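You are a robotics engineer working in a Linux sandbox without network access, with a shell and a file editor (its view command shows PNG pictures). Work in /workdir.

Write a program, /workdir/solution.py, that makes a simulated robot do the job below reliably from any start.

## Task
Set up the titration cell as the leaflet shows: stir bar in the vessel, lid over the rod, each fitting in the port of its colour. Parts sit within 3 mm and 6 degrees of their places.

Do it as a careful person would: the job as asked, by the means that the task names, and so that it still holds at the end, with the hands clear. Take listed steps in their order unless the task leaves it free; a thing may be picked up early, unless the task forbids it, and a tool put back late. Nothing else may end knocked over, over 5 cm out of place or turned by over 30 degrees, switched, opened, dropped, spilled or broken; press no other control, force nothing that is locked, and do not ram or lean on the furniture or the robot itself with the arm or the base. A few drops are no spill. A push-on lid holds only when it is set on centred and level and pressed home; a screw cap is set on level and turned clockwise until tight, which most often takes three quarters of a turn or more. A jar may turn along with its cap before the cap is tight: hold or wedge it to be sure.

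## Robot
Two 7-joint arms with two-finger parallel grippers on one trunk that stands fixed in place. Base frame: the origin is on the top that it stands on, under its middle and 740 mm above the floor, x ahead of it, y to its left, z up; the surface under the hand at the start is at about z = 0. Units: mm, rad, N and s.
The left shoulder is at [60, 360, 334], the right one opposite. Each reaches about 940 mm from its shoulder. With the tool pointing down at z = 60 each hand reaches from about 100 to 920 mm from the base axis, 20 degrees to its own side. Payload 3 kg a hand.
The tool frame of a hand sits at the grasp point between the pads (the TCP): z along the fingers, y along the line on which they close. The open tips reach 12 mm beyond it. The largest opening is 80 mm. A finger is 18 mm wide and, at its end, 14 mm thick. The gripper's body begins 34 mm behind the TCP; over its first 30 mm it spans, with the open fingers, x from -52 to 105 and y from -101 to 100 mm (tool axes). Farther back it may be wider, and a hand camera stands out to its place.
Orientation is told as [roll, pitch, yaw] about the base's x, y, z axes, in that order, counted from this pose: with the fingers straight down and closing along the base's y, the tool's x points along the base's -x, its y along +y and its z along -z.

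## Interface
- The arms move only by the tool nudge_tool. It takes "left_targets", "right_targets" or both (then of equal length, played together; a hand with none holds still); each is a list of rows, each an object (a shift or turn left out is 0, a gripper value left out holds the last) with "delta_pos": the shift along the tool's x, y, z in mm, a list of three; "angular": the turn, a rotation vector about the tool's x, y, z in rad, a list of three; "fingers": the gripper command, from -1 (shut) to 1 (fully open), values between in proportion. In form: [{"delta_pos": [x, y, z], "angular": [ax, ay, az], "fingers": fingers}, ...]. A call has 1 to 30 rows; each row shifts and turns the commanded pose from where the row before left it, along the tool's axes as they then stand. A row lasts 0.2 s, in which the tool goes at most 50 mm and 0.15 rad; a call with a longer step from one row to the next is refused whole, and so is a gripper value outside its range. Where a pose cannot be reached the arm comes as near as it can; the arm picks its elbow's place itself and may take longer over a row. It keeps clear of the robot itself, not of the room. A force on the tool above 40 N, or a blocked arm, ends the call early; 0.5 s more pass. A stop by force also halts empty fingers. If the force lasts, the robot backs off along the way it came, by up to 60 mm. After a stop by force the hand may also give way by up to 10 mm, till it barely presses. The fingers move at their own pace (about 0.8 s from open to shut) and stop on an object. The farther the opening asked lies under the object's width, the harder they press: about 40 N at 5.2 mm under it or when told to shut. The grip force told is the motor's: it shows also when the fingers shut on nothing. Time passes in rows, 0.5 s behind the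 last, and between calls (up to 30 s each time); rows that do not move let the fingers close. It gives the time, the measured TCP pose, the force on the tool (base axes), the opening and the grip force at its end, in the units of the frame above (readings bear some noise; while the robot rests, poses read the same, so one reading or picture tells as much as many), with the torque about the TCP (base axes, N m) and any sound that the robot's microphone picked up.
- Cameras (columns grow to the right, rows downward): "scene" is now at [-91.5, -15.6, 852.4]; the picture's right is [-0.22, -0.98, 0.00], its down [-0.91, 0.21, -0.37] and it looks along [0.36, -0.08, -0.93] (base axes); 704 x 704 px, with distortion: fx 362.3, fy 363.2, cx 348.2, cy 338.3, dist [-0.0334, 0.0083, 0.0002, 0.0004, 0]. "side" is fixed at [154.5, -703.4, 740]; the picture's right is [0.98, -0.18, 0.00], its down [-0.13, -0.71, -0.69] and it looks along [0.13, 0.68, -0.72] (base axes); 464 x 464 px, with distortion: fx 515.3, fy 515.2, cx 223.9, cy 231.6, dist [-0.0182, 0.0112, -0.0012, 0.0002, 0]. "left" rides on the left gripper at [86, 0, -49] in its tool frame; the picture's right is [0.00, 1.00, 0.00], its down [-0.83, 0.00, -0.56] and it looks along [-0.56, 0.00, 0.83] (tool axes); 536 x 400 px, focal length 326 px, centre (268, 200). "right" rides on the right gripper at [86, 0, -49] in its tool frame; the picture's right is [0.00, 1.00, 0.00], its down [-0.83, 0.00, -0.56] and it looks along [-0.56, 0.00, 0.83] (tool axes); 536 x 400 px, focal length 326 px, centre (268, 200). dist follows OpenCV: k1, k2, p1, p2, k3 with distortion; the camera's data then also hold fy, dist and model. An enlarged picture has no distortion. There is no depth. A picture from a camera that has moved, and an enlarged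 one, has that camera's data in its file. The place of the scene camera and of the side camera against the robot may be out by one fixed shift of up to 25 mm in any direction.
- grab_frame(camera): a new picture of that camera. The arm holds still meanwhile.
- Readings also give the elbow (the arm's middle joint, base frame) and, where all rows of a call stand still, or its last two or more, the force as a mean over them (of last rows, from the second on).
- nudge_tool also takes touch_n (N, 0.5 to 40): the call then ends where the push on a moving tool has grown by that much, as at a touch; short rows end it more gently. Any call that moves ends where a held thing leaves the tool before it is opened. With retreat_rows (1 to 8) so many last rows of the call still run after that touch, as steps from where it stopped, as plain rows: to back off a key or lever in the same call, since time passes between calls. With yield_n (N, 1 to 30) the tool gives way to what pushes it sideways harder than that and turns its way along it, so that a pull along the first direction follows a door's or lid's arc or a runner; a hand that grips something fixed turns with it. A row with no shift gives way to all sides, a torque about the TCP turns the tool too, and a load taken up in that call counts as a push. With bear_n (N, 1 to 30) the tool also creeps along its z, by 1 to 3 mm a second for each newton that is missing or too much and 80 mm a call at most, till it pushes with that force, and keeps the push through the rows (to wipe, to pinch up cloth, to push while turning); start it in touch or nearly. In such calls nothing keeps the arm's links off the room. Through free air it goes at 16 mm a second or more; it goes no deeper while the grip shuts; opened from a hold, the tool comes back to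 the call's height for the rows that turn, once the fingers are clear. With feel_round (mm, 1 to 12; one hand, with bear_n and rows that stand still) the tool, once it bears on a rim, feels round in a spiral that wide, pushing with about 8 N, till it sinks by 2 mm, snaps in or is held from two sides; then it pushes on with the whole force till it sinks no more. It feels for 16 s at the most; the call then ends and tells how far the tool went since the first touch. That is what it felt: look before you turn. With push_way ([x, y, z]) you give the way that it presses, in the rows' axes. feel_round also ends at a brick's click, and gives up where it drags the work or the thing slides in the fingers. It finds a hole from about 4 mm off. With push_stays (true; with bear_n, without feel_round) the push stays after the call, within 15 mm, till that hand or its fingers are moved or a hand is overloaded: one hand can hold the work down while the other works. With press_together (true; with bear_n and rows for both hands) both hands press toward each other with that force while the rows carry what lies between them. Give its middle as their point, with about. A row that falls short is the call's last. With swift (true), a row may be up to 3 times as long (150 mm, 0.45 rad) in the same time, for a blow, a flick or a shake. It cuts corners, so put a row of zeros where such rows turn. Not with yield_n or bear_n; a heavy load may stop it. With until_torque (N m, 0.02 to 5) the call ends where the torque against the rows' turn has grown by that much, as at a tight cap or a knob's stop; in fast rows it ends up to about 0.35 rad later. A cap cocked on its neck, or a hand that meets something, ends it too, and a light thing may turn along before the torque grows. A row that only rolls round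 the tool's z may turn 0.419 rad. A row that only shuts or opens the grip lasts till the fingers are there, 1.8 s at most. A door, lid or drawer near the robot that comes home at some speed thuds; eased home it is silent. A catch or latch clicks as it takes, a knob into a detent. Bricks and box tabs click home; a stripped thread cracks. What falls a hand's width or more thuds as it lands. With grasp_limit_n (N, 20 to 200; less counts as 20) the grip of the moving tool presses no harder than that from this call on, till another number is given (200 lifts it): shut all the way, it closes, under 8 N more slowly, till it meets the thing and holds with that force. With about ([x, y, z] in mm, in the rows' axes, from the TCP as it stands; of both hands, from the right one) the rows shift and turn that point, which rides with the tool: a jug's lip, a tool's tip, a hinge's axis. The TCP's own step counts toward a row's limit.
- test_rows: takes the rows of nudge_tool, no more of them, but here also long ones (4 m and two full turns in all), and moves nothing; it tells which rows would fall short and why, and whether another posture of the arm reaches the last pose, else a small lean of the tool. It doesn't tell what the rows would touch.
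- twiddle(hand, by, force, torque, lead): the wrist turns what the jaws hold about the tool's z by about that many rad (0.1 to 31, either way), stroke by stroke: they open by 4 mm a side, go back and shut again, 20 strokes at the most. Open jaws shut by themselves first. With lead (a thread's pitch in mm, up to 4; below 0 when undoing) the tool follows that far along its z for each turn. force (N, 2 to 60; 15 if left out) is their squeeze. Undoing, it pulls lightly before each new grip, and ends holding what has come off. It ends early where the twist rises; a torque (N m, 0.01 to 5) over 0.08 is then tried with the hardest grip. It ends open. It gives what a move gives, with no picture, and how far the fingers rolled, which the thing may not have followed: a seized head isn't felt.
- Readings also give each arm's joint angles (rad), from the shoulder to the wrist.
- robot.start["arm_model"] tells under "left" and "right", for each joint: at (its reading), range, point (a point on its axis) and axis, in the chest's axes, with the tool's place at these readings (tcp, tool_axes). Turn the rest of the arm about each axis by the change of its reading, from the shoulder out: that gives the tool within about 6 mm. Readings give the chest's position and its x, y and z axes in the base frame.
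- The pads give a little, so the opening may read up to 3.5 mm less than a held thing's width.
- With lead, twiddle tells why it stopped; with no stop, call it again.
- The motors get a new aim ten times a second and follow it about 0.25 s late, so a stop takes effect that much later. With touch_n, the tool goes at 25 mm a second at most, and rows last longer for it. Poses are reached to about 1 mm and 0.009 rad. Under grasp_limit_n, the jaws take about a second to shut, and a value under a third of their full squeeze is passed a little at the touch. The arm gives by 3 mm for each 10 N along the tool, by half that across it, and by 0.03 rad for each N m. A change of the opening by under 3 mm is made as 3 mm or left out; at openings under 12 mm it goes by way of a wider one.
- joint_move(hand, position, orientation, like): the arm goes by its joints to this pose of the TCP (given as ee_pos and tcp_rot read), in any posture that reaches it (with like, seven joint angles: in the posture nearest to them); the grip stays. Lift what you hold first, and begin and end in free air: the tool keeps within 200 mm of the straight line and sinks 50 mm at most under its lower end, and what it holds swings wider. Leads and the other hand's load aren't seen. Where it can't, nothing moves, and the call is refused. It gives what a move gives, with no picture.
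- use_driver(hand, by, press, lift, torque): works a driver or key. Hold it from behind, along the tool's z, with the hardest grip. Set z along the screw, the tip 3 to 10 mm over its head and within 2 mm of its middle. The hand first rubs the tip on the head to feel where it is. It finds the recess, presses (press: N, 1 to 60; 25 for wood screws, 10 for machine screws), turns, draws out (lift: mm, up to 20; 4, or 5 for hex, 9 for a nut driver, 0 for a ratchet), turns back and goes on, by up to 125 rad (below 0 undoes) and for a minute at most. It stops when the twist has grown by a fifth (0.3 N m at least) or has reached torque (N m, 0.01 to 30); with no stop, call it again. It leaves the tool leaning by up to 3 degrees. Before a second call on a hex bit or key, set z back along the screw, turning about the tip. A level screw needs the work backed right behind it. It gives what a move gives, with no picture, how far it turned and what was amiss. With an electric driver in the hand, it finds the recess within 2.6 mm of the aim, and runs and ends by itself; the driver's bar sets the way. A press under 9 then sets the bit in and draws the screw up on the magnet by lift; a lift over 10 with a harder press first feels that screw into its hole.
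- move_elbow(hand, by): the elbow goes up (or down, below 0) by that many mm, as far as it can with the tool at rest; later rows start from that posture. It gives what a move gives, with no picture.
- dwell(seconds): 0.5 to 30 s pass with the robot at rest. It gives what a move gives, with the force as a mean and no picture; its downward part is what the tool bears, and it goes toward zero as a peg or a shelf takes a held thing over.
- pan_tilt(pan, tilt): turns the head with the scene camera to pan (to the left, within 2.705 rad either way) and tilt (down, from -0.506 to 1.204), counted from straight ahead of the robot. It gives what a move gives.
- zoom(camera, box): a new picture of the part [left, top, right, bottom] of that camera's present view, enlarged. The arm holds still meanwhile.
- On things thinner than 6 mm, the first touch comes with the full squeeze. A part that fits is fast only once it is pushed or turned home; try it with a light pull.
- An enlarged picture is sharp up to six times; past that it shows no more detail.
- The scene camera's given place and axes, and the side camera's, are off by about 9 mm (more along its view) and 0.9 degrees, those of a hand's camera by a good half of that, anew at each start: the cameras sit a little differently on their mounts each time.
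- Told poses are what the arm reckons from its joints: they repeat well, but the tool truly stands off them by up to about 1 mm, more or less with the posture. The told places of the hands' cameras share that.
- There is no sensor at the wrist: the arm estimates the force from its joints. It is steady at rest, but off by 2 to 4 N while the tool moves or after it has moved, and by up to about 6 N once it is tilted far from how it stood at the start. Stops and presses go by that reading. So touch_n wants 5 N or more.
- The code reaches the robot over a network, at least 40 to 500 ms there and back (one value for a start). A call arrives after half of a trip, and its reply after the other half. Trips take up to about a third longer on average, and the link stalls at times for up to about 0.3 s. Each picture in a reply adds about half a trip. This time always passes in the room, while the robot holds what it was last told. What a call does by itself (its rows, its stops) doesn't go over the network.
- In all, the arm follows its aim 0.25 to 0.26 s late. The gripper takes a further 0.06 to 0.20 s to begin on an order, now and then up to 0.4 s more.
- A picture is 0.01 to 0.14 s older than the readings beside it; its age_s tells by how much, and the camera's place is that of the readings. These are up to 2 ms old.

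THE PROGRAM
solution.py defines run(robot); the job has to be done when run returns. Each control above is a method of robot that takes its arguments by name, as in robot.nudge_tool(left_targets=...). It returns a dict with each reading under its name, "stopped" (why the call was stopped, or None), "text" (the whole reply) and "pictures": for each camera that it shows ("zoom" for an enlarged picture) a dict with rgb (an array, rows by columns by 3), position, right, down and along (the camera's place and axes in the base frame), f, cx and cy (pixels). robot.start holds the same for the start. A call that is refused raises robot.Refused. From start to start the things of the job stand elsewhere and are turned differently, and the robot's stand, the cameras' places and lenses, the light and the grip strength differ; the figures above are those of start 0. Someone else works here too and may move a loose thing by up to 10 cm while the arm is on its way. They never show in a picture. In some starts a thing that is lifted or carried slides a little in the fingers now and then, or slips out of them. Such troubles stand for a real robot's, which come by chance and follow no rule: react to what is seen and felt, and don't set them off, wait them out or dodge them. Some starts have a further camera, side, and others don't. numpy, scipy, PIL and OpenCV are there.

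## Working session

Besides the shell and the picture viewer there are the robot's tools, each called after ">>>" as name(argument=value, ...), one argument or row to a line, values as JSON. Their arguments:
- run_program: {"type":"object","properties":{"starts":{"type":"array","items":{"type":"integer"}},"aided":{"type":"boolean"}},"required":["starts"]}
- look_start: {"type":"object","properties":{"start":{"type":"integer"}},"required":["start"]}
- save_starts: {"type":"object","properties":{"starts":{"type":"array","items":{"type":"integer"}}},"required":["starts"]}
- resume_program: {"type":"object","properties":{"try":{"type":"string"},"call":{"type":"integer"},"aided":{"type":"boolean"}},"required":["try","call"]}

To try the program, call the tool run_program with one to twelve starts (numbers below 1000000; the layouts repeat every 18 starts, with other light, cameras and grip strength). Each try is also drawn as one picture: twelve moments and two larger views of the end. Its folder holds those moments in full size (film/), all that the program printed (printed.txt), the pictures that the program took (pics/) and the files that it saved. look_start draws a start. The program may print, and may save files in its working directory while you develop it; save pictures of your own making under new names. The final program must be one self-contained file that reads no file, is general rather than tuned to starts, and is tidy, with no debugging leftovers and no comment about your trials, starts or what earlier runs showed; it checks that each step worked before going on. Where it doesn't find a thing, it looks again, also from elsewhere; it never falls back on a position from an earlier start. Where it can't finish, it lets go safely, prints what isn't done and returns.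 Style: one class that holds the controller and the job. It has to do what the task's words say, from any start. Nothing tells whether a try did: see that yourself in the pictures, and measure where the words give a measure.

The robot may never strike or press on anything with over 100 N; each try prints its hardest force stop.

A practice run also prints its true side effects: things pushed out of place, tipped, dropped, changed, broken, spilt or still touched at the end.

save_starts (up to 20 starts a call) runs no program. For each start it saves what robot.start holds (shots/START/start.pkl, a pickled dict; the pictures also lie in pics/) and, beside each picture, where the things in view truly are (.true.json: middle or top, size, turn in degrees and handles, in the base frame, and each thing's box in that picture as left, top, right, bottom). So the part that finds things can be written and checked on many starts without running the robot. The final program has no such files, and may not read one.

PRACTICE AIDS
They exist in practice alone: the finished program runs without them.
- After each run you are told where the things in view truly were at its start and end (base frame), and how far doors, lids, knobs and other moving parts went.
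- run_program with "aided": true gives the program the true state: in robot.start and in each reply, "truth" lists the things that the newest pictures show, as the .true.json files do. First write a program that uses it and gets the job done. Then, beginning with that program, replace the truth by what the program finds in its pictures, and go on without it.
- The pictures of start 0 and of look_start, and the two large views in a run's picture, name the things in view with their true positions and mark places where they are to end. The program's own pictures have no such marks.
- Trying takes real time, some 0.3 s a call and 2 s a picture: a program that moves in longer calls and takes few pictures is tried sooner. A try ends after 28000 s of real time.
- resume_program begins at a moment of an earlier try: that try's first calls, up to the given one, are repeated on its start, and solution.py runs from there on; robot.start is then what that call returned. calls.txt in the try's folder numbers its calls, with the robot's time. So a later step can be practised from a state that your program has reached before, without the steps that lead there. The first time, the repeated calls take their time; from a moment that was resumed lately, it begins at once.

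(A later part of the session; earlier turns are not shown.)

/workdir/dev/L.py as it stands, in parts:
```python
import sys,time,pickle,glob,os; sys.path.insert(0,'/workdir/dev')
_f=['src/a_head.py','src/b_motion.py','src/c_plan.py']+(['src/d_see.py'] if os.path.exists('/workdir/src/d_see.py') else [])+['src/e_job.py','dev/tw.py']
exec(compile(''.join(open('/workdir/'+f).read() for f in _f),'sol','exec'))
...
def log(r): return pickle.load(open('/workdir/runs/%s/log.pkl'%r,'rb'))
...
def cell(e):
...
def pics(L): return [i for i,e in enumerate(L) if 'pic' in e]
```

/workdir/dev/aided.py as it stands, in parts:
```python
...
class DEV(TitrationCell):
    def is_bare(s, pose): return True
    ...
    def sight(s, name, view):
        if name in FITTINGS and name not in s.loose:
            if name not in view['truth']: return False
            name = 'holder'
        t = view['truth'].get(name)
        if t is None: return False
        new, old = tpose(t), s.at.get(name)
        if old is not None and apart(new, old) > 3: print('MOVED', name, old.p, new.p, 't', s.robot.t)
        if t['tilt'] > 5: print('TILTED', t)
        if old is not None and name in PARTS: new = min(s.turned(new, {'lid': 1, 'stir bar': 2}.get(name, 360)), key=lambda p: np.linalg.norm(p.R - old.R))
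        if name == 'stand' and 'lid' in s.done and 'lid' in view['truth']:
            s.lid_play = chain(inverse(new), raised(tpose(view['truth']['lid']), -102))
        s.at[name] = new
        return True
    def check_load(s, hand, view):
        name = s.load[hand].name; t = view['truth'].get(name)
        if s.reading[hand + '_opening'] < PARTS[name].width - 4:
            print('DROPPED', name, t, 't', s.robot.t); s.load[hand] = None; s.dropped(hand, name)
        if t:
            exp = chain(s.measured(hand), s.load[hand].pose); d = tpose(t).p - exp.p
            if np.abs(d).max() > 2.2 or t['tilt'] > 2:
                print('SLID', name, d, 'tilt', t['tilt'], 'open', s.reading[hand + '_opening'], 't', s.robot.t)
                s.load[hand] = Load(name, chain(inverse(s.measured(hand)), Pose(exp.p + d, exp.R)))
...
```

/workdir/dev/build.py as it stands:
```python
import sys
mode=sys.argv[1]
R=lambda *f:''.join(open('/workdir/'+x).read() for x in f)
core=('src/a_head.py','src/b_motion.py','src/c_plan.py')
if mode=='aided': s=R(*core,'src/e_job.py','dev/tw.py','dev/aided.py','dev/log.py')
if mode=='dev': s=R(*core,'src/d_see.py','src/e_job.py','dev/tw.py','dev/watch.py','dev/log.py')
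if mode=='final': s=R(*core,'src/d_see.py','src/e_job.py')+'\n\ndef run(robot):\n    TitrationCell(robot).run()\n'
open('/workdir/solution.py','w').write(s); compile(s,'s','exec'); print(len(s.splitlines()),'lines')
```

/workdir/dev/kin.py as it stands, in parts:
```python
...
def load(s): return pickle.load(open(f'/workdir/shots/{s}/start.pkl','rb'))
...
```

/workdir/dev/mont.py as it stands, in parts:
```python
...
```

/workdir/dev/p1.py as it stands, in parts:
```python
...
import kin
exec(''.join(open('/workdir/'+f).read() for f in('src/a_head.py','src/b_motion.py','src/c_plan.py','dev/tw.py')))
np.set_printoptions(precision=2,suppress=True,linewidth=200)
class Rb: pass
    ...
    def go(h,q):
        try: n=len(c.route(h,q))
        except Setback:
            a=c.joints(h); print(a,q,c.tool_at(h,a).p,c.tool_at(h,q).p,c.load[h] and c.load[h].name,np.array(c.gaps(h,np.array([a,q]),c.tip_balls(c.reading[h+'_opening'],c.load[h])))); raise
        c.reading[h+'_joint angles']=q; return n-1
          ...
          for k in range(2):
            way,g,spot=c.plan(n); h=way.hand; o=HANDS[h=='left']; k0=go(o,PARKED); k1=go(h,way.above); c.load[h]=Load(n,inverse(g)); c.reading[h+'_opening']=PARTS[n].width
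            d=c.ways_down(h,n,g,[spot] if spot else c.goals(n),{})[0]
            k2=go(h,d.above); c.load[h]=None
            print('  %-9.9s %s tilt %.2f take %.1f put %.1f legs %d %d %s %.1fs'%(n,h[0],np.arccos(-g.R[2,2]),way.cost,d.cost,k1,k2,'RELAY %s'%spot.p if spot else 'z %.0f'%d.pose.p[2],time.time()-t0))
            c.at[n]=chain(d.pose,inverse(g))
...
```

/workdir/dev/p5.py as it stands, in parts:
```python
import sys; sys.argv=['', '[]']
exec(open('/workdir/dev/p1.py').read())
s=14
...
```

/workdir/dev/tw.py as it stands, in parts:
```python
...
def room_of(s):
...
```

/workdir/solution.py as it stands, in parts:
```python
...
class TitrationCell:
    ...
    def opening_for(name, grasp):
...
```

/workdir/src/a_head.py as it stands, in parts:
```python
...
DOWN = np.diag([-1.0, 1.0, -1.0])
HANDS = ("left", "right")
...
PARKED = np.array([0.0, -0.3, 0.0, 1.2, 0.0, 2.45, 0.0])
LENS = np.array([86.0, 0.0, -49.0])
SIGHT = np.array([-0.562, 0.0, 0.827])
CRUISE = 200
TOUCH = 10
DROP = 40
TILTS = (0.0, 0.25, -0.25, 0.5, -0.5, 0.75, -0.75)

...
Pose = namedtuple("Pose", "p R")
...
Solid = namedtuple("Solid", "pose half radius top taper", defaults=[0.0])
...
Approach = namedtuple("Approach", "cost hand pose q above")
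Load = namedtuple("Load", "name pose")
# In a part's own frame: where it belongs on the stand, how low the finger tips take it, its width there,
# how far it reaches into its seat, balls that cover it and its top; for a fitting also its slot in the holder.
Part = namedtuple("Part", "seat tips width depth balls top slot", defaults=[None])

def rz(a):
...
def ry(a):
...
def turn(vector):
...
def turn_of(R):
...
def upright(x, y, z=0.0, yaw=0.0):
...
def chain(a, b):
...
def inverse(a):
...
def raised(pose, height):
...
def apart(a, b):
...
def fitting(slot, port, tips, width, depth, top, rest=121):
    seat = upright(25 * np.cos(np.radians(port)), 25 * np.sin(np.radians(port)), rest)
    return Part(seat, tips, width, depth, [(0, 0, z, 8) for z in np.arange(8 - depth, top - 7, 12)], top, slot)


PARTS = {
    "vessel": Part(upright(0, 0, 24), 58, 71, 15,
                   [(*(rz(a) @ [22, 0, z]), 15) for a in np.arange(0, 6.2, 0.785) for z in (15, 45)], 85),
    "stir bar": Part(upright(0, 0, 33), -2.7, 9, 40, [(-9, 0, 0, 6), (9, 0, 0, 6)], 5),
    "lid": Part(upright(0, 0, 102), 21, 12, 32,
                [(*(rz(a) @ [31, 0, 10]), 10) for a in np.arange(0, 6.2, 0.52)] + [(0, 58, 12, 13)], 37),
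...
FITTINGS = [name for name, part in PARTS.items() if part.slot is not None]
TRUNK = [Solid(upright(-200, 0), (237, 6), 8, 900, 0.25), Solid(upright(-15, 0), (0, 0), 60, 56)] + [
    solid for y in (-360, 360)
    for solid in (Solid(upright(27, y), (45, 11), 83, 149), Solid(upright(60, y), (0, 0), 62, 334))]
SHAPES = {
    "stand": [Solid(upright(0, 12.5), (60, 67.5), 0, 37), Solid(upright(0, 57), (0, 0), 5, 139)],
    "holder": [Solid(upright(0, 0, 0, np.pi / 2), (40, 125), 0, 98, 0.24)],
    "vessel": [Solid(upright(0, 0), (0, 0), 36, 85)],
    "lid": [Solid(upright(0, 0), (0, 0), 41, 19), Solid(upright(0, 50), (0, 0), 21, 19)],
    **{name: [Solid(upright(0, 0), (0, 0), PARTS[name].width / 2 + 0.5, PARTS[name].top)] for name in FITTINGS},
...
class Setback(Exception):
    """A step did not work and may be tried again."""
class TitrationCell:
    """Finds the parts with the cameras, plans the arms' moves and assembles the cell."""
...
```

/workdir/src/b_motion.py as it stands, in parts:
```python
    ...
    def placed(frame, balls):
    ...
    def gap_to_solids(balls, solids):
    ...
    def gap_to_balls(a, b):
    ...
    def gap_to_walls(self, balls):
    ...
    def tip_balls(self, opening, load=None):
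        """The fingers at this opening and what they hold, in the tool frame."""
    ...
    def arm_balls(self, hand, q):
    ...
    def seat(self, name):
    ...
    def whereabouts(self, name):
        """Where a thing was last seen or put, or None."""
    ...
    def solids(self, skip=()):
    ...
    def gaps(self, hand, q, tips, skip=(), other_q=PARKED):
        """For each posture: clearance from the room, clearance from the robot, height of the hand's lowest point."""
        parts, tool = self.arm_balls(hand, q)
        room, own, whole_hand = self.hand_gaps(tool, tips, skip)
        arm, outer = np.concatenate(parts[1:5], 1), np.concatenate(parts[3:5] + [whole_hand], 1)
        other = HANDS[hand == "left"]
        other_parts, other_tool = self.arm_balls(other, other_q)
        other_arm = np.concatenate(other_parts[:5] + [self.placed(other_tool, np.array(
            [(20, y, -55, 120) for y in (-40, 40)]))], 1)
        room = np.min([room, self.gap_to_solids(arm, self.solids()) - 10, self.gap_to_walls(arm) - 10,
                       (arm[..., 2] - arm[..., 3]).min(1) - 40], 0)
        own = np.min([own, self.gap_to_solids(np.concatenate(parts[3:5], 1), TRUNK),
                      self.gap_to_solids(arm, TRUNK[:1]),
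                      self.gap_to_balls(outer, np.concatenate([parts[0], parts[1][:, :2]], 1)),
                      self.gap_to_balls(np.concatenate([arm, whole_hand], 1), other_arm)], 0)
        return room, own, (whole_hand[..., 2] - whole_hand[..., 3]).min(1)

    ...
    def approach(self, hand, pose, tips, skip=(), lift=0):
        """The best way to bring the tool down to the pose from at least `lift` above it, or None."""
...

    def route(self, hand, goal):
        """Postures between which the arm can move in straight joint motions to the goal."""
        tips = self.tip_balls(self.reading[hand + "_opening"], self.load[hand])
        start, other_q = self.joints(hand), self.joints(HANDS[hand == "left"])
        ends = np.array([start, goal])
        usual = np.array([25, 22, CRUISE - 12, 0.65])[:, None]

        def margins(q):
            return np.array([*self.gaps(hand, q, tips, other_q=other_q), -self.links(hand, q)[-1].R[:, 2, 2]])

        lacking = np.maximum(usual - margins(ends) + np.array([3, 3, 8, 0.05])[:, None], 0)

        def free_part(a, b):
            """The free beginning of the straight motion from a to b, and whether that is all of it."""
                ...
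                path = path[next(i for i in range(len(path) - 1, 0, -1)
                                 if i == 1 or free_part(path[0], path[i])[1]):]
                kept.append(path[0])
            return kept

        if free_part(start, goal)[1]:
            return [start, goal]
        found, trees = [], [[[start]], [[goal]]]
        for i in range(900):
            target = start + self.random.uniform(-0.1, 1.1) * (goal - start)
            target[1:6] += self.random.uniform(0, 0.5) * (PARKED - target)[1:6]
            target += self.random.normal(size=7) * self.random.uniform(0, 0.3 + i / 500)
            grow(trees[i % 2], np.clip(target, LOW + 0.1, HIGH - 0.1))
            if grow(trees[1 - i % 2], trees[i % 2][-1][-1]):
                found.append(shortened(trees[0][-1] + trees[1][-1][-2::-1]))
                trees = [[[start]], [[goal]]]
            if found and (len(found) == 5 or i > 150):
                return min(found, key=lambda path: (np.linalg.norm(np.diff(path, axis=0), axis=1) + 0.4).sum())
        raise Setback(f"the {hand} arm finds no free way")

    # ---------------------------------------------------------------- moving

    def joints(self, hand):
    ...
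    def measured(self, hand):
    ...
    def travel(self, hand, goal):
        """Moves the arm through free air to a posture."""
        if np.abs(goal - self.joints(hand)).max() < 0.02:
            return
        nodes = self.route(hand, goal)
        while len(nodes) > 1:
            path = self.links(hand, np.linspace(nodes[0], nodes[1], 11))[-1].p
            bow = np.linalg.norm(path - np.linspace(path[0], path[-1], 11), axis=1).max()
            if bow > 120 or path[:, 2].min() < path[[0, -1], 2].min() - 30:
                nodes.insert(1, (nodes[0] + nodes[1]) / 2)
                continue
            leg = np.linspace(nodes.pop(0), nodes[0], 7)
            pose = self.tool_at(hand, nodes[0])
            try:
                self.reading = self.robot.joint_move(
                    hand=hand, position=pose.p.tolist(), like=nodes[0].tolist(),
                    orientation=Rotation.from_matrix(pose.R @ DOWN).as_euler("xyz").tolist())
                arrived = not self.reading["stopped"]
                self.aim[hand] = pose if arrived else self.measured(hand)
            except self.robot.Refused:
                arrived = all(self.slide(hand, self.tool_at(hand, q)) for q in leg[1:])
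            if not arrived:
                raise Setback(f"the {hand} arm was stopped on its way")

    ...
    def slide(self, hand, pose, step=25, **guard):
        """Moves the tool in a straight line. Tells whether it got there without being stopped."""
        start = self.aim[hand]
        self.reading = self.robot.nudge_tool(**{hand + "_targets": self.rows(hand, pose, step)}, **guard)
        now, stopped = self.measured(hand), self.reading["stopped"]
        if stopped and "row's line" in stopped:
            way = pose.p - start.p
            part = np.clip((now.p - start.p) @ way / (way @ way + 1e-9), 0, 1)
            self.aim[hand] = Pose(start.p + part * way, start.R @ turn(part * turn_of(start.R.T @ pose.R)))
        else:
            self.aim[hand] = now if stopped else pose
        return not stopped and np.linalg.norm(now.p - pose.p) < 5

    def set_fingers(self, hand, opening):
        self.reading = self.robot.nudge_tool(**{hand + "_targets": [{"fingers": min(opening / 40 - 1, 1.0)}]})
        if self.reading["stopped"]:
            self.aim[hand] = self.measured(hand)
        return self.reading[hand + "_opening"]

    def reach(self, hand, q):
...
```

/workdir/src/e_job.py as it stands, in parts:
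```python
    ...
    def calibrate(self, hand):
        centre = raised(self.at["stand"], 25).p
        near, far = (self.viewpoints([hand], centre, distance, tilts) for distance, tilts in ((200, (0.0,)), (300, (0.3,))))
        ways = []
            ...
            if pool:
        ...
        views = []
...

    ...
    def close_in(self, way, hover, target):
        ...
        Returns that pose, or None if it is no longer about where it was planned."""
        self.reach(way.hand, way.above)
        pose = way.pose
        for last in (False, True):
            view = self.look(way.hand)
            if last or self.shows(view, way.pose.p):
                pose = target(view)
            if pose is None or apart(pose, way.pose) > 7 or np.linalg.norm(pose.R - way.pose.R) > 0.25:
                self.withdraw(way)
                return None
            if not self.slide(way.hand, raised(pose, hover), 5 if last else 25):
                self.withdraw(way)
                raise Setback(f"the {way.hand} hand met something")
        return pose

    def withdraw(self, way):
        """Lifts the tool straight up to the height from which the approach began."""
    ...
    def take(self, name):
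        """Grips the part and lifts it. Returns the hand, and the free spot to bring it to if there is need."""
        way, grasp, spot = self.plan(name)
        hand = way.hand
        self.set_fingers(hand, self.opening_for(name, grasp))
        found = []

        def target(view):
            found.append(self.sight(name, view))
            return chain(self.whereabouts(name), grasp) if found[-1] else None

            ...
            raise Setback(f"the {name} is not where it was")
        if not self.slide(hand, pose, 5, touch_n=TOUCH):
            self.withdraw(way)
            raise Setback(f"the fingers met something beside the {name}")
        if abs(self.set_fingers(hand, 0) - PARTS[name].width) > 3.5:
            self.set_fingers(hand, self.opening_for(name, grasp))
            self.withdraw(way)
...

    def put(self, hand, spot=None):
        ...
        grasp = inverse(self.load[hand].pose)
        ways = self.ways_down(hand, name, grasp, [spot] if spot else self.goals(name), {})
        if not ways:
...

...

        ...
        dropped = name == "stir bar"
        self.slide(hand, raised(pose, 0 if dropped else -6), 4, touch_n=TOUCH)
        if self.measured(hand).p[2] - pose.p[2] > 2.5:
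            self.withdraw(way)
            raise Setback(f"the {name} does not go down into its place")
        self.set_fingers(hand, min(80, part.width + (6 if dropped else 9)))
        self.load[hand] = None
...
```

```bash
cd /workdir && cat > src/c_plan.py <<'E'

    # ---------------------------------------------------------------- choosing grasps

    @staticmethod
    def turned(pose, count=24):
        return [Pose(pose.p, pose.R @ rz(2 * np.pi * i / count)) for i in range(count)]

    def grasps(self, name, tilt):
        """Tool poses in the part's frame, leaning by `tilt` about the line on which the fingers close."""
        tips = upright(0, 0, PARTS[name].tips + 9 * abs(np.sin(tilt)) + 4 * np.cos(tilt))
        R = ry(tilt) @ DOWN
        return [chain(pose, Pose(-8 * R[:, 2], R)) for pose in self.turned(tips, 4 if name == "stir bar" else 24)]

    @staticmethod
    def by_its_ends(name, grasp):
        return name == "stir bar" and abs(grasp.R[0, 1]) > 0.7

    def opening(self, name, grasp, slack=0):
        """The width of the part between the fingers, plus some slack."""
        return min(80, (29 if self.by_its_ends(name, grasp) else PARTS[name].width) + slack)

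    def goals(self, name, grasp):
        """The poses in which the part may be let go. The fingers cannot follow the stir bar down into the vessel."""
        if name == "stir bar":
            return self.turned(raised(self.seat(name), 81 if self.by_its_ends(name, grasp) else 68), 2)
        return self.turned(self.seat(name), 1 if name == "lid" else 24)

    def ways_down(self, hand, name, grasp, goals, known):
        """Approaches that set the part, held by this grasp, at one of the goals; the best first."""
        tips = self.tip_balls(self.opening(name, grasp, 8))
        skip = {name, "lid", "holder"} | ({"vessel"} if name == "stir bar" else set())
        ways = []
        for goal in goals:
            pose = chain(goal, grasp)
            key = (hand, *np.round(np.r_[pose.p, 50 * pose.R[:, 0]] + 0.123))
            if key not in known:
                known[key] = self.approach(hand, pose, tips, skip, PARTS[name].depth + 25)
            ways.append(known[key])
        return sorted(filter(None, ways), key=lambda way: way.cost)

    def way_to_take(self, hand, name, pose, grasp):
        tips = self.tip_balls(self.opening(name, grasp, PARTS[name].slack))
        skip = {name, "holder"} if name in FITTINGS else {name}
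        way = self.approach(hand, chain(pose, grasp), tips, skip, max(60, PARTS[name].depth + 25))
        return way and way._replace(cost=way.cost + 4 * self.by_its_ends(name, grasp))

    def direct_plan(self, name, pose, tilts):
        """The cheapest plan that both takes the part from the pose and seats it, or None."""
        plans, known = [], {}
        for tilt in tilts:
            if plans and min(plan.cost for plan in plans) < 7 + 12 * abs(tilt):
                break
            for hand, grasp in itertools.product(HANDS, self.grasps(name, tilt)):
                take = self.way_to_take(hand, name, pose, grasp)
                down = take and self.ways_down(hand, name, grasp, self.goals(name, grasp), known)
                if down:
                    effort = 0.15 * np.abs(take.above - self.joints(hand)).sum()
                    plans.append(Plan(take.cost + down[0].cost + effort + 12 * abs(tilt), take, grasp))
        return min(plans, key=lambda plan: plan.cost, default=None)

    def free_spots(self, height):
        """Empty places on the table, the handiest first."""
        spots = np.array([(x, y, 5.0, 0) for x in range(160, 500, 40) for y in range(-160, 660, 40)])[:, None]
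        others = [Solid(other, (0, 0), 20, 50) for other in self.at.values()]
        room = np.minimum.reduce([self.gap_to_solids(spots, self.solids() + others), self.gap_to_walls(spots) - 30,
                                  self.gap_to_solids(spots, TRUNK) - 110])
        merit = np.minimum(room, 90) - 0.1 * np.linalg.norm(spots[:, 0, :3] - self.at["stand"].p, axis=1)
        chosen = []
        for i in np.argsort(-merit):
            spot = upright(*spots[i, 0, :2], height)
            if room[i] > 45 and all(apart(spot, other) > 70 for other in chosen) and self.is_bare(spot):
                chosen.append(spot)
        return chosen[:8]

    def relay_plan(self, name, pose):
        """A plan that only brings the part to a free spot from which it can go on to its seat, or None."""
        takes = []
        for tilt in TILTS:
            if takes and min(take.cost for take in takes) < 3 + 4 * abs(tilt):
                break
            skews = (0, 0.3, -0.3) if name == "stir bar" and not tilt else (0,)
            for hand, grasp, skew in itertools.product(HANDS, self.grasps(name, tilt), skews):
                if not (skew and self.by_its_ends(name, grasp)):
                    way = self.way_to_take(hand, name, chain(pose, upright(0, 0, 0, skew)), grasp)
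                    takes += [Plan(way.cost + 4 * abs(tilt) + 4 * abs(skew), way, grasp)] if way else []
        for take in sorted(takes, key=lambda take: take.cost)[:3]:
            for spot in self.free_spots(pose.p[2]):
                for down in self.ways_down(take.way.hand, name, take.grasp, self.turned(spot), {})[:12:3]:
                    rest = chain(down.pose, inverse(take.grasp))
                    onward = self.direct_plan(name, rest, TILTS[:1])
                    if onward and onward.cost < 14:
                        return take._replace(cost=take.cost + 8 + onward.cost, spot=rest)
        return None

    def plan(self, name):
        pose = self.whereabouts(name)
        plans = [self.direct_plan(name, pose, TILTS[:1] if name == "stir bar" else TILTS[:5])]
        if name not in FITTINGS and (plans[0] is None or plans[0].cost > 13):
            plans.append(self.relay_plan(name, pose))
        if not any(plans):
            raise Setback(f"no arm can take the {name}")
        return min(filter(None, plans), key=lambda plan: plan.cost)

    def viewpoints(self, hands, point, distance, tilts=(0.0,)):
        """Approaches from which a hand's camera looks at the point, the best first."""
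        ways = []
        for hand, tilt, yaw in itertools.product(hands, tilts, np.arange(12) * np.pi / 6):
            R = rz(yaw) @ ry(tilt) @ DOWN
            lens = point - distance * R @ SIGHT
            ray = np.c_[np.linspace(point + 0.15 * (lens - point), lens, 12), np.full(12, 25)][None]
            if self.gap_to_solids(ray, TRUNK + self.solids(SHAPES))[0] < 0:
                continue
            way = self.approach(hand, Pose(lens - R @ LENS, R), self.tip_balls(80))
            if way and way.cost < 5 and self.gap_to_balls(
                    ray, np.concatenate(self.arm_balls(hand, way.q)[0][:3], 1))[0] > 0:
                ways.append(way)
        return sorted(ways, key=lambda way: way.cost + 0.3 * np.abs(way.q - self.joints(way.hand)).sum())
E
python3 - <<'E'
a=open('src/a_head.py').read()
a=a.replace("DROP = 40\n","")
a=a.replace('''Load = namedtuple("Load", "name pose")
''','''# How to take a part, and the free spot to bring it to if it cannot go straight to its seat.
Plan = namedtuple("Plan", "cost way grasp spot", defaults=[None])
Load = namedtuple("Load", "name pose")
''')
a=a.replace('''# In a part's own frame: where it belongs on the stand, how low the finger tips take it, its width there,
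# how far it reaches into its seat, balls that cover it and its top; for a fitting also its slot in the holder.
Part = namedtuple("Part", "seat tips width depth balls top slot", defaults=[None])''','''# In a part's own frame: where it belongs on the stand, how low the finger tips take it, its width there, how much
# wider they open, how far it reaches into its seat, balls that cover it, its top and a fitting's slot in the holder.
Part = namedtuple("Part", "seat tips width slack depth balls top slot", defaults=[None])''')
a=a.replace("Part(seat, tips, width, depth,","Part(seat, tips, width, 12, depth,").replace("58, 71, 15,","58, 71, 9, 15,").replace("-2.7, 9, 40,","-2.7, 9, 20, 16,").replace("21, 12, 32,","21, 12, 14, 32,")
open('src/a_head.py','w').write(a)
b=open('src/b_motion.py').read()
b=b.replace('''[(20, y, -55, 120) for y in (-40, 40)]))], 1)''','''[(20, y, -55, 90) for y in (-40, 40)]))], 1) + [0, 0, 0, 28]''')
old=b[b.index("        now, stopped = self.measured(hand)"):b.index("    def set_fingers")]
new='''        now, stopped = self.measured(hand), self.reading["stopped"]
        arrived = not stopped and "out of reach" not in self.reading["text"] and np.linalg.norm(now.p - pose.p) < 5
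        if stopped and "row's line" in stopped:
            way = pose.p - start.p
            part = np.clip((now.p - start.p) @ way / (way @ way + 1e-9), 0, 1)
            self.aim[hand] = Pose(start.p + part * way, start.R @ turn(part * turn_of(start.R.T @ pose.R)))
        else:
            self.aim[hand] = pose if arrived else now
        return arrived

'''
b=b.replace(old,new)
open('src/b_motion.py','w').write(b)
e=open('src/e_job.py').read()
e=e.replace('''        way, grasp, spot = self.plan(name)
        hand = way.hand
        self.set_fingers(hand, self.opening_for(name, grasp))
''','''        _, way, grasp, spot = self.plan(name)
        hand, wide = way.hand, self.opening(name, grasp, PARTS[name].slack)
        offset = chain(inverse(self.whereabouts(name)), way.pose)
        self.set_fingers(hand, wide)
''').replace("chain(self.whereabouts(name), grasp) if found","chain(self.whereabouts(name), offset) if found")
e=e.replace('''- PARTS[name].width) > 3.5:
            self.set_fingers(hand, self.opening_for(name, grasp))''','''- self.opening(name, grasp)) > 3.5:
            self.set_fingers(hand, wide)''')
e=e.replace("self.goals(name), {})","self.goals(name, grasp), {})")
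e=e.replace('''        self.slide(hand, raised(pose, 0 if dropped else -6), 4, touch_n=TOUCH)
        if self.measured(hand).p[2] - pose.p[2] > 2.5:
            self.withdraw(way)
''','''        for _ in range(3):
            self.slide(hand, raised(pose, 0 if dropped else -6), 4, touch_n=TOUCH)
            if self.measured(hand).p[2] - pose.p[2] < 2.5:
                break
        else:
            self.refused.append((hand, way.pose))
            self.withdraw(way)
''').replace("min(80, part.width + (6 if dropped else 9))","self.opening(name, grasp, 6 if dropped else 9)")
e=e.replace('''5 if last else 25):
                self.withdraw(way)''','''5 if last else 25):
                self.refused.append((way.hand, way.pose))
                self.withdraw(way)''')
e=e.replace('''touch_n=TOUCH):
            self.withdraw(way)
            raise Setback(f"the fingers''','''touch_n=TOUCH):
            self.refused.append((hand, way.pose))
            self.withdraw(way)
            raise Setback(f"the fingers''')
e=e.replace("((200, (0.0,)), (300, (0.3,)))","((220, (0.0,)), (300, (0.3,)))")
open('src/e_job.py','w').write(e)
p=open('dev/p1.py').read().replace("way,g,spot=c.plan(n)","_,way,g,spot=c.plan(n)").replace("c.goals(n)","c.goals(n,g)").replace("'z %.0f'%d.pose.p[2]","'ends'*bool(c.by_its_ends(n,g))")
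open('dev/p1.py','w').write(p)
d=open('dev/aided.py').read().replace("if t['tilt'] > 5: print","if t['tilt'] > 5 and name != 'stir bar': print").replace("or t['tilt'] > 2:\n                print('SLID'","or (t['tilt'] + 22) % 45 - 22 > 2:\n                print('SLID'")
open('dev/aided.py','w').write(d)
E
(python3 dev/p1.py 'range(0,9)' > /tmp/p1a.txt 2>&1 &  python3 dev/p1.py 'range(9,18)' > /tmp/p1b.txt 2>&1; wait); cat /tmp/p1a.txt /tmp/p1b.txt | awk '/start/{printf "\n%s %s:",$1,$2; next} /FAIL|Error|no free|RELAY|ends|tilt 0.[1-9]|take ([5-9]|[0-9][0-9])|put ([5-9]|[0-9][0-9])/{gsub(/ +/," "); gsub(/legs . ./,""); printf "%s;",$0}'
```

```text
start 0: stir bar l tilt 0.00 take 5.1 put 0.1  ends 0.2s; lid r tilt 0.25 take 4.3 put 0.5  2.4s;
start 1: vessel r tilt 0.25 take 1.3 put 0.1  1.8s; lid l tilt 0.25 take 0.7 put 1.4  1.8s;
start 2: lid r tilt 0.25 take 0.8 put 0.6  2.4s; drying tu l tilt 0.25 take 5.3 put 2.8  1.8s; electrode l tilt 0.25 take 0.3 put 4.4  2.8s;
start 3: stir bar r tilt 0.00 take 6.8 put 0.0  ends 0.4s; lid l tilt 0.25 take 6.1 put 0.5  7.0s;
start 4: vessel l tilt 0.50 take 5.6 put 0.0  2.3s; stir bar l tilt 0.00 take 4.4 put 0.1  ends 0.2s; lid l tilt 0.25 take 0.4 put 0.6  2.2s; sleeve r tilt 0.25 take 4.8 put 0.6  2.2s;
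start 5: lid r tilt 0.25 take 1.7 put 0.5  5.1s; temperatu l tilt 0.00 take 6.7 put 0.8  1.4s; drying tu l tilt 0.50 take 13.4 put 2.1  1.3s; electrode l tilt 0.50 take 1.9 put 5.3  3.3s;
start 6: lid l tilt 0.25 take 2.9 put 0.6  7.3s; drying tu l tilt 0.00 take 0.1 put 5.2  1.3s;
start 7:
start 8: stir bar r tilt 0.50 take 2.7 put 2.6  RELAY [ 360. -120. 5.] 1.1s; drying tu l tilt 0.50 take 25.6 put 3.1  2.3s; electrode l tilt 0.50 take 0.5 put 5.6  4.0s;
start 9: lid l tilt 0.25 take 3.1 put 0.5  5.2s; sleeve r tilt 0.25 take 3.9 put 1.4  1.8s; stopper r tilt 0.25 take 2.3 put 0.3  2.7s; temperatu l tilt 0.25 take 2.6 put 0.7  2.0s; electrode r tilt 0.25 take 0.3 put 4.1  4.6s;
start 10: stir bar l tilt 0.25 take 0.1 put 0.0  RELAY [360. 80. 5.] 1.3s; lid r tilt 0.50 take 0.3 put 2.7  3.0s; temperatu r tilt 0.25 take 2.5 put 2.6  3.0s; dosing ti l tilt 0.00 take 0.2 put 5.7  1.4s; drying tu l tilt 0.25 take 0.3 put 3.3  2.0s; electrode l tilt 0.25 take 0.3 put 4.9  2.2s;
start 11: stir bar r tilt 0.00 take 4.0 put 0.1  ends 0.1s;
start 12: stir bar l tilt 0.00 take 0.3 put 0.6  RELAY [280. 120. 5.] 0.9s;
start 13: stir bar r tilt 0.00 take 4.5 put 0.0  ends 0.2s; drying tu l tilt 0.25 take 5.9 put 2.4  1.9s; electrode l tilt 0.25 take 0.8 put 4.1  2.6s;
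start 14: vessel FAIL the right arm finds no free way; stir bar FAIL no arm can take the stir bar; lid r tilt 0.25 take 0.1 put 1.6  4.1s; stopper r tilt 0.50 take 0.3 put 1.5  5.6s; temperatu r tilt 0.25 take 1.1 put 1.4  3.1s; dosing ti r tilt 0.25 take 0.2 put 1.4  6.4s; drying tu r tilt 0.50 take 0.6 put 5.8  4.9s; electrode r tilt 0.50 take 0.2 put 6.5  6.0s;
start 15: lid l tilt 0.25 take 3.6 put 0.8  5.2s;
start 16: stir bar r tilt 0.50 take 6.7 put 2.7  RELAY [400. 280. 5.] 31.2s; lid r tilt 0.25 take 4.7 put 0.5  2.3s; drying tu l tilt 0.25 take 0.1 put 3.1  1.8s;
start 17: vessel r tilt 0.50 take 3.1 put 0.1  1.7s; stir bar l tilt 0.75 take 4.5 put 1.0  RELAY [ 240. -120. 5.] 0.9s;
```

```bash
cd /workdir/dev && cat > k3.py <<'E'
from L import *
B=pickle.load(open('bound.pkl','rb')); print(len(B),B[0] if isinstance(B,list) else B.keys())
L=log('015_start14'); c=cell(L[3])
rows=[]
for r in glob.glob('/workdir/runs/01[35]_*/log.pkl'):
    for e in pickle.load(open(r,'rb')):
        x=e.get('reply',{})
        if 'left_ee_pos' in x and e['call']=='nudge_tool':
            h='left' if 'left_targets' in e['args'] else 'right'; o=HANDS[h=='left']
            parts,tool=c.arm_balls(h,np.array(x[h+'_joint angles'])); op,_=c.arm_balls(o,np.array(x[o+'_joint angles']))
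            g=[c.gap_to_balls(parts[i],op[j])[0] for i in(3,4,5) for j in(0,1)]
            rows.append((min(g),np.round(g),r[14:26],x[h+'_ee_pos'],'other arm' in x['text']))
rows.sort(key=lambda r:r[0]); seen=set()
for r in rows[:150]:
    k=tuple(np.round(r[1]/8))
    if k not in seen: seen.add(k); print(*r[1:])
E
python3 k3.py | cut -c1-250 | head -30
```

```text
367 ('right', (60, 360), "the arm would meet the robot's body", array([ 1.38,  0.35,  0.05,  2.23,  0.41,  0.62, -2.  ]), array([114.36, 175.86, 110.  ]), array([[ 0.97, -0.06, -0.25],
       [-0.06, -1.  ,  0.02],
       [-0.25,  0.  , -0.97]]))Traceback (most recent call last):
  File "/workdir/dev/k3.py", line 3, in <module>
    L=log('015_start14'); c=cell(L[3])
                            ~~~~^^^^^^
  File "/workdir/dev/L.py", line 15, in cell
    st=unplain(e['state']); r=Rb(); r.start=st['reading']; c=TitrationCell(r); vars(c).update(st); return c
               ~^^^^^^^^^
KeyError: 'state'
```

```bash
cd /workdir && cat > dev/p6.py <<'E'

import pickle
def run(robot):
    c=TitrationCell(robot); h='right'; out=[]
    for k in HANDS: c.travel(k,PARKED)
    c.walls,c.leaflets=room_of(13); c.walls[1]=590
    g=np.random.default_rng(int(abs(robot.start['left_ee_pos'][0]*10)))
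    globals()['CRUISE']=120
    for i in range(400):
        a=g.uniform(-1.7,.5); d=np.array([np.cos(a),np.sin(a),0]); z=g.choice([110,140,200,280])
        P=Pose(np.array([60,360,z])+d*g.uniform(230,290),rz(g.uniform(0,6.28))@ry(g.choice([0,0,.25,-.25]))@DOWN)
        w=c.approach(h,P,c.tip_balls(80))
        if not w or w.cost>3: continue
        try: c.travel(h,w.q)
        except Setback: continue
        c.slide(h,Pose(P.p-d*180,P.R),6); t=c.reading['text']
        out.append((c.joints(h),c.joints('left'),'other arm' if 'other arm' in t else 'body' if 'body' in t else 'else'))
        c.slide(h,P,30)
        if len(out)==30: break
    pickle.dump(out,open('log.pkl','wb')); print([o[2][0] for o in out])
E
cat src/a_head.py src/b_motion.py src/c_plan.py dev/tw.py dev/p6.py | sed 's/+ \[0, 0, 0, 28\]/+ [0, 0, 0, 20]/' > solution.py
```

```text
(no output)
```

>>> run_program(
  starts=[13,31],
  aided=true,
)

```text
start 13: the program ran to its end; ended at 305 s after 119 calls; force stops 0; side effects: none; picture: runs/016_start13/film.png
truly, at the start (base frame, mm): cell stand middle [416.0, -11.0, 70.0], turned 0.0 degrees; titration vessel middle [246.0, 65.0, 43.0], turned 122.0 degrees; long stir bar middle [344.0, 93.0, 5.0], turned -120.0 degrees; cell lid middle [388.0, 357.0, 19.0], turned -48.0 degrees; electrode sleeve middle [218.0, -100.0, 98.0], turned -97.0 degrees; glass electrode middle [200.0, -259.0, 79.0], turned -97.0 degrees; dosing tip middle [209.0, -179.0, 81.0], turned -97.0 degrees; temperature probe middle [204.0, -219.0, 83.0], turned -97.0 degrees; drying tube middle [195.0, -298.0, 117.0], turned -97.0 degrees; port stopper middle [214.0, -139.0, 107.0], turned -97.0 degrees; leaflet middle [603.0, 83.0, 133.0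], turned -89.0 degrees; keeper disc middle [418.0, -475.0, 12.0], turned -90.0 degrees; slotted carrier middle [273.0, -475.0, 18.0], turned -90.0 degrees; fitting holder middle [207.0, -199.0, 49.0], turned -97.0 degrees; basket foot middle [278.0, -640.0, 74.0], turned -90.0 degrees; leaflet middle [622.0, -640.0, 133.0], turned -90.0 degrees
truly, at the end (base frame, mm): cell stand middle [416.0, -11.0, 70.0], turned 0.0 degrees; titration vessel middle [246.0, 65.0, 43.0], turned 122.0 degrees; long stir bar middle [344.0, 93.0, 5.0], turned -120.0 degrees; cell lid middle [388.0, 357.0, 19.0], turned -48.0 degrees; electrode sleeve middle [218.0, -100.0, 98.0], turned -97.0 degrees; glass electrode middle [200.0, -259.0, 79.0], turned -97.0 degrees; dosing tip middle [209.0, -179.0, 81.0], turned -97.0 degrees; temperature probe middle [204.0, -219.0, 83.0], turned -97.0 degrees; drying tube middle [195.0, -298.0, 117.0], turned -97.0 degrees; port stopper middle [214.0, -139.0, 107.0], turned -97.0 degrees; fitting holder middle [207.0, -199.0, 49.0], turned -97.0 degrees
['b', 'o', 'o', 'o', 'o', 'o', 'o', 'o', 'o', 'o', 'o', 'o', 'o', 'o', 'o', 'o', 'o', 'o', 'o', 'o', 'o', 'o', 'o', 'o', 'o', 'o', 'o', 'o', 'o', 'o']

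start 31: the program ran to its end; ended at 319 s after 114 calls; force stops 0; side effects: none; picture: runs/016_start31/film.png
truly, at the start (base frame, mm): cell stand middle [416.0, -11.0, 70.0], turned 0.0 degrees; titration vessel middle [246.0, 65.0, 43.0], turned 122.0 degrees; long stir bar middle [344.0, 93.0, 5.0], turned -120.0 degrees; cell lid middle [388.0, 357.0, 19.0], turned -48.0 degrees; electrode sleeve middle [218.0, -100.0, 98.0], turned -97.0 degrees; glass electrode middle [200.0, -259.0, 79.0], turned -97.0 degrees; dosing tip middle [209.0, -179.0, 81.0], turned -97.0 degrees; temperature probe middle [204.0, -219.0, 83.0], turned -97.0 degrees; drying tube middle [195.0, -298.0, 117.0], turned -97.0 degrees; port stopper middle [214.0, -139.0, 107.0], turned -97.0 degrees; leaflet middle [603.0, 83.0, 133.0], turned -89.0 degrees; keeper disc middle [418.0, -475.0, 12.0], turned -90.0 degrees; slotted carrier middle [273.0, -475.0, 18.0], turned -90.0 degrees; leaflet middle [622.0, -640.0, 133.0], turned -90.0 degrees; fitting holder middle [207.0, -199.0, 49.0], turned -97.0 degrees; basket foot middle [278.0, -640.0, 74.0], turned -90.0 degrees
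truly, at the end (base frame, mm): cell stand middle [416.0, -11.0, 70.0], turned 0.0 degrees; titration vessel middle [209.0, 13.0, 43.0], turned 127.0 degrees; long stir bar middle [344.0, 93.0, 5.0], turned -120.0 degrees; cell lid middle [388.0, 357.0, 19.0], turned -48.0 degrees; electrode sleeve middle [218.0, -100.0, 98.0], turned -97.0 degrees; glass electrode middle [200.0, -259.0, 79.0], turned -97.0 degrees; dosing tip middle [209.0, -179.0, 81.0], turned -97.0 degrees; temperature probe middle [204.0, -219.0, 83.0], turned -97.0 degrees; drying tube middle [195.0, -298.0, 117.0], turned -97.0 degrees; port stopper middle [214.0, -139.0, 107.0], turned -97.0 degrees; fitting holder middle [207.0, -199.0, 49.0], turned -97.0 degrees; leaflet middle [603.0, 83.0, 133.0], turned -89.0 degrees
['o', 'o', 'b', 'o', 'o', 'b', 'o', 'o', 'o', 'o', 'b', 'o', 'o', 'o', 'o', 'o', 'o', 'o', 'o', 'o', 'o', 'o', 'o', 'o', 'o', 'o', 'o', 'o', 'o', 'o']
```

```bash
cd /workdir/dev && cat > k3.py <<'E'
from L import *
L=log('015_start14'); c=cell(L[pics(L)[0]])
D=[d for d in log('016_start13')+log('016_start31') if d[2]=='other arm']
q=np.array([d[0] for d in D]); parts,tool=c.arm_balls('right',q); op,_=c.arm_balls('left',PARKED)
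G=np.array([c.gap_to_balls(parts[i],op[j]) for i in(3,4,5) for j in(0,1)]+[c.gap_to_solids(parts[5],TRUNK)]).T
for i in np.argsort(G.min(1)): print(np.round(G[i]).astype(int),np.round(tool.p[i]).astype(int),end=' | ' if i%2 else '\n')
E
python3 k3.py
```

```text
[ 53 142   5  92  27 134  -8] [ 45 213 140] | [ 49 122  77 121  57 145  -8] [204 348 140]
[30 87 12 52 -2 98 -8] [148 345 200] | [ 26 111  55 120  43 145  -7] [191 298 139] | [ 52 149  10  98  45 149  -6] [ 65 204 109]
[ 21 116  -5  62  63 182  17] [185 237 111]
[ 86 168   6  88  -4 116  24] [117 181 140]
[ 17 104  63  93  86 183  -4] [224 358 110]
[ 80 152  21 104  -3 116  42] [164 230 201] | [ 90 153  10  78  -3 112  28] [ 40 164 199]
[ 21 123  -3  63  63 173   1] [173 288 109] | [114 148  35  76  -2  65  35] [177 202 280]
[ 64 125  38 102  -1  97  38] [195 213 199] | [ 92 166  24 108  -1 118  44] [163 221 200] | [135 139  77 121   0  84  49] [161 174 281] | [35 81 32 76  1 97 48] [205 218 200] | [ 31 126   2  67  70 155  56] [219 226 140] | [ 65 149   2  83   3 123  27] [135 197 140] | [ 74 168   2  94  68 187  32] [129 192 110]
[124 186  43 117   2 105  57] [149 156 200] | [ 63 148   3  84  28 142  13] [139 199 140]
[111 200   4  94  29 146  17] [124 210 139]
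[ 90 149   5  79   4 119  64] [131 190 200] | [ 52 130   4  98  33 141  17] [ 83 211 139] | [31 77 47 73 31 97  4] [218 328 201]
[110 131  79 113   5  75  44] [214 218 280]
[71 60 81 84  6 63 24] [229 316 280] | [ 21 121  68 130  90 188   7] [242 264 111]
[ 22 100  41  72  48 147   7] [246 285 140]
[59 29 81 77 20 58  7] [225 336 281]
[ 88 124  69 103   8  65  31] [232 263 280] | [ 24 111   8  52  54 121  20] [183 306 140]
[ 81 156   8  88  72 187  74] [106 129 140]
[ 23 117  28  74  90 187   8] [256 281 140]
[ 83 173   8  99  31 152  21] [101 146 110] | [ 28 109  27 100  12 117   9] [152 214 139] | [178 224  88 141   9 103  79] [156 148 280] | [142 159  43  86  10  89  82] [113 172 280] | [ 64 152  10  85  53 166  32] [ 38 164 140]
[137 165  84 130  11  91  66] [188 167 280] | [ 20 114  13  52  56 130  29] [237 330 140]
[ 81 116  51  81  13  46  22] [221 262 280] | [59 48 43 45 15 67 23] [186 306 279]
[ 15 107  41  68  41 123  20] [242 384 140] | [ 26  96  48  66  33 106  16] [239 362 199] | [ 16  94  71 109 106 197  19] [241 384 111]
[ 17 116  27  73 104 183  33] [252 321 109] | [ 17  91  72 115 108 200  26] [275 341 110]
[ 19  81  74 104  49 127  25] [245 385 140] | [ 19  84  69  94  82 176  36] [267 328 139]
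[136 166  62 110  19 106  80] [135 199 281]
[156 173  49  93  19 109  90] [ 96 159 280] | [157 174  49  92  19 109  90] [ 92 158 280]
[ 34  90  52 103  28 125  25] [225 254 200]
[ 28 117  75 134  89 190  37] [245 239 139]
[ 30  49  83 111  64 136  58] [269 369 200] | 
```

```bash
cd /workdir && python3 - <<'E'
b=open('src/b_motion.py').read()
old=b[b.index("        other_arm = np.concatenate("):b.index("        room = np.min([room, self.gap_to_solids(arm")]
new='''        other_hand = self.placed(other_tool, np.array([(20, y, -55, 115) for y in (-40, 40)]))
        other_arm = np.concatenate(other_parts[:5] + [other_hand], 1)
'''
b=b.replace(old,new)
b=b.replace('''                      self.gap_to_balls(np.concatenate([arm, whole_hand], 1), other_arm)], 0)''','''                      self.gap_to_balls(np.concatenate([arm, whole_hand], 1), other_arm) - 8,
                      self.gap_to_balls(parts[3], other_arm) - 24], 0)''')
open('src/b_motion.py','w').write(b)
E
cat > dev/pall.sh <<'E'
cd /workdir; (python3 dev/p1.py 'range(0,9)' > /tmp/p1a.txt 2>&1 &  python3 dev/p1.py 'range(9,18)' > /tmp/p1b.txt 2>&1; wait); cat /tmp/p1a.txt /tmp/p1b.txt | awk '/start/{printf "\n%s:",$2; next} /FAIL|Error|no free|RELAY|tilt 0.[3-9]|take ([7-9]|[0-9][0-9])|put ([7-9]|[0-9][0-9])/{gsub(/ +/," "); gsub(/legs . ./,""); printf "%s;",$0}'
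E
bash dev/pall.sh
```

```text
0:
1:
2:
3:
4: vessel l tilt 0.50 take 5.6 put 0.0  1.8s; sleeve FAIL the right arm finds no free way;
5: drying tu l tilt 0.50 take 2.8 put 2.1  1.4s;
6:
7:
8: stir bar r tilt 0.50 take 2.7 put 2.6  RELAY [ 360. -120. 5.] 0.8s; drying tu l tilt 0.50 take 1.5 put 3.1  2.0s;
9:
10: stir bar l tilt 0.25 take 0.1 put 0.0  RELAY [360. 80. 5.] 2.0s;
11:
12: stir bar l tilt 0.00 take 0.3 put 0.6  RELAY [280. 120. 5.] 1.4s;
13:
14: stir bar l tilt 0.00 take 4.2 put 0.1  RELAY [360. 160. 5.] 0.9s; electrode r tilt 0.50 take 0.1 put 6.5  4.9s;
15:
16: stir bar r tilt 0.50 take 6.2 put 2.7  RELAY [400. 280. 5.] 29.5s;
17: vessel r tilt 0.50 take 2.7 put 0.1  2.0s; stir bar r tilt 0.75 take 4.5 put 1.5  RELAY [ 240. -120. 5.] 1.1s;
```

```bash
cd /workdir && python3 - <<'E'
b=open('src/b_motion.py').read()
b=b.replace('''    def route(self, hand, goal):
        """Postures between which the arm can move in straight joint motions to the goal."""''','''    def route(self, hand, goal, clearance):
        """Postures between which the arm can move in straight joint motions to the goal, or None."""''')
b=b.replace("usual = np.array([25, 22, CRUISE - 12, 0.65])","usual = np.array([clearance, clearance, CRUISE - 12, 0.65])")
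b=b.replace("for i in range(900):","for i in range(600):")
b=b.replace('''        raise Setback(f"the {hand} arm finds no free way")

    # ---''','''        return None

    # ---''')
b=b.replace('''        nodes = self.route(hand, goal)
''','''        nodes = self.route(hand, goal, 24) or self.route(hand, goal, 10)
        if not nodes:
            raise Setback(f"the {hand} arm finds no free way")
''')
open('src/b_motion.py','w').write(b)
e=open('src/e_job.py').read()
e=e.replace('''        self.reach(way.hand, way.above)
        pose = way.pose
''','''        try:
            self.reach(way.hand, way.above)
        except Setback:
            self.refused.append((way.hand, way.pose))
            raise
        pose = way.pose
''')
open('src/e_job.py','w').write(e)
p=open('dev/p1.py').read().replace("try: n=len(c.route(h,q))\n        except Setback:","try: n=len(c.route(h,q,24) or c.route(h,q,10))\n        except TypeError:").replace("; raise\n","; raise Setback('no free way')\n")
open('dev/p1.py','w').write(p)
E
python3 dev/p1.py '[4]'; python3 dev/build.py aided
```

```text
start 4 [730. 950.] stand [418.6  217.38]
  park 1 1
  vessel    l tilt 0.50 take 5.6 put 0.0 legs 1 1  2.7s
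  stir bar  l tilt 0.00 take 4.4 put 0.1 legs 1 1 ends 0.3s
  lid       l tilt 0.25 take 0.4 put 0.6 legs 1 2  1.6s
[ 0.   -0.3   0.    1.2   0.    2.45  0.  ] [-2.64 -1.08 -1.85  1.41 -1.04  1.4  -0.54] [ 338.21 -360.    742.86] [235.75 326.98 231.5 ] None [[280.17  86.55]
 [274.88  22.97]
 [730.35 219.5 ]]
   sleeve FAIL no free way
  stopper   r tilt 0.00 take 1.4 put 0.0 legs 1 2  1.3s
  temperatu r tilt 0.00 take 0.4 put 0.8 legs 1 2  1.2s
  dosing ti r tilt 0.00 take 0.3 put 0.5 legs 1 2  2.1s
  drying tu r tilt 0.00 take 0.1 put 4.1 legs 1 2  1.6s
  electrode r tilt 0.00 take 0.3 put 2.8 legs 1 1  1.3s
851 lines
```

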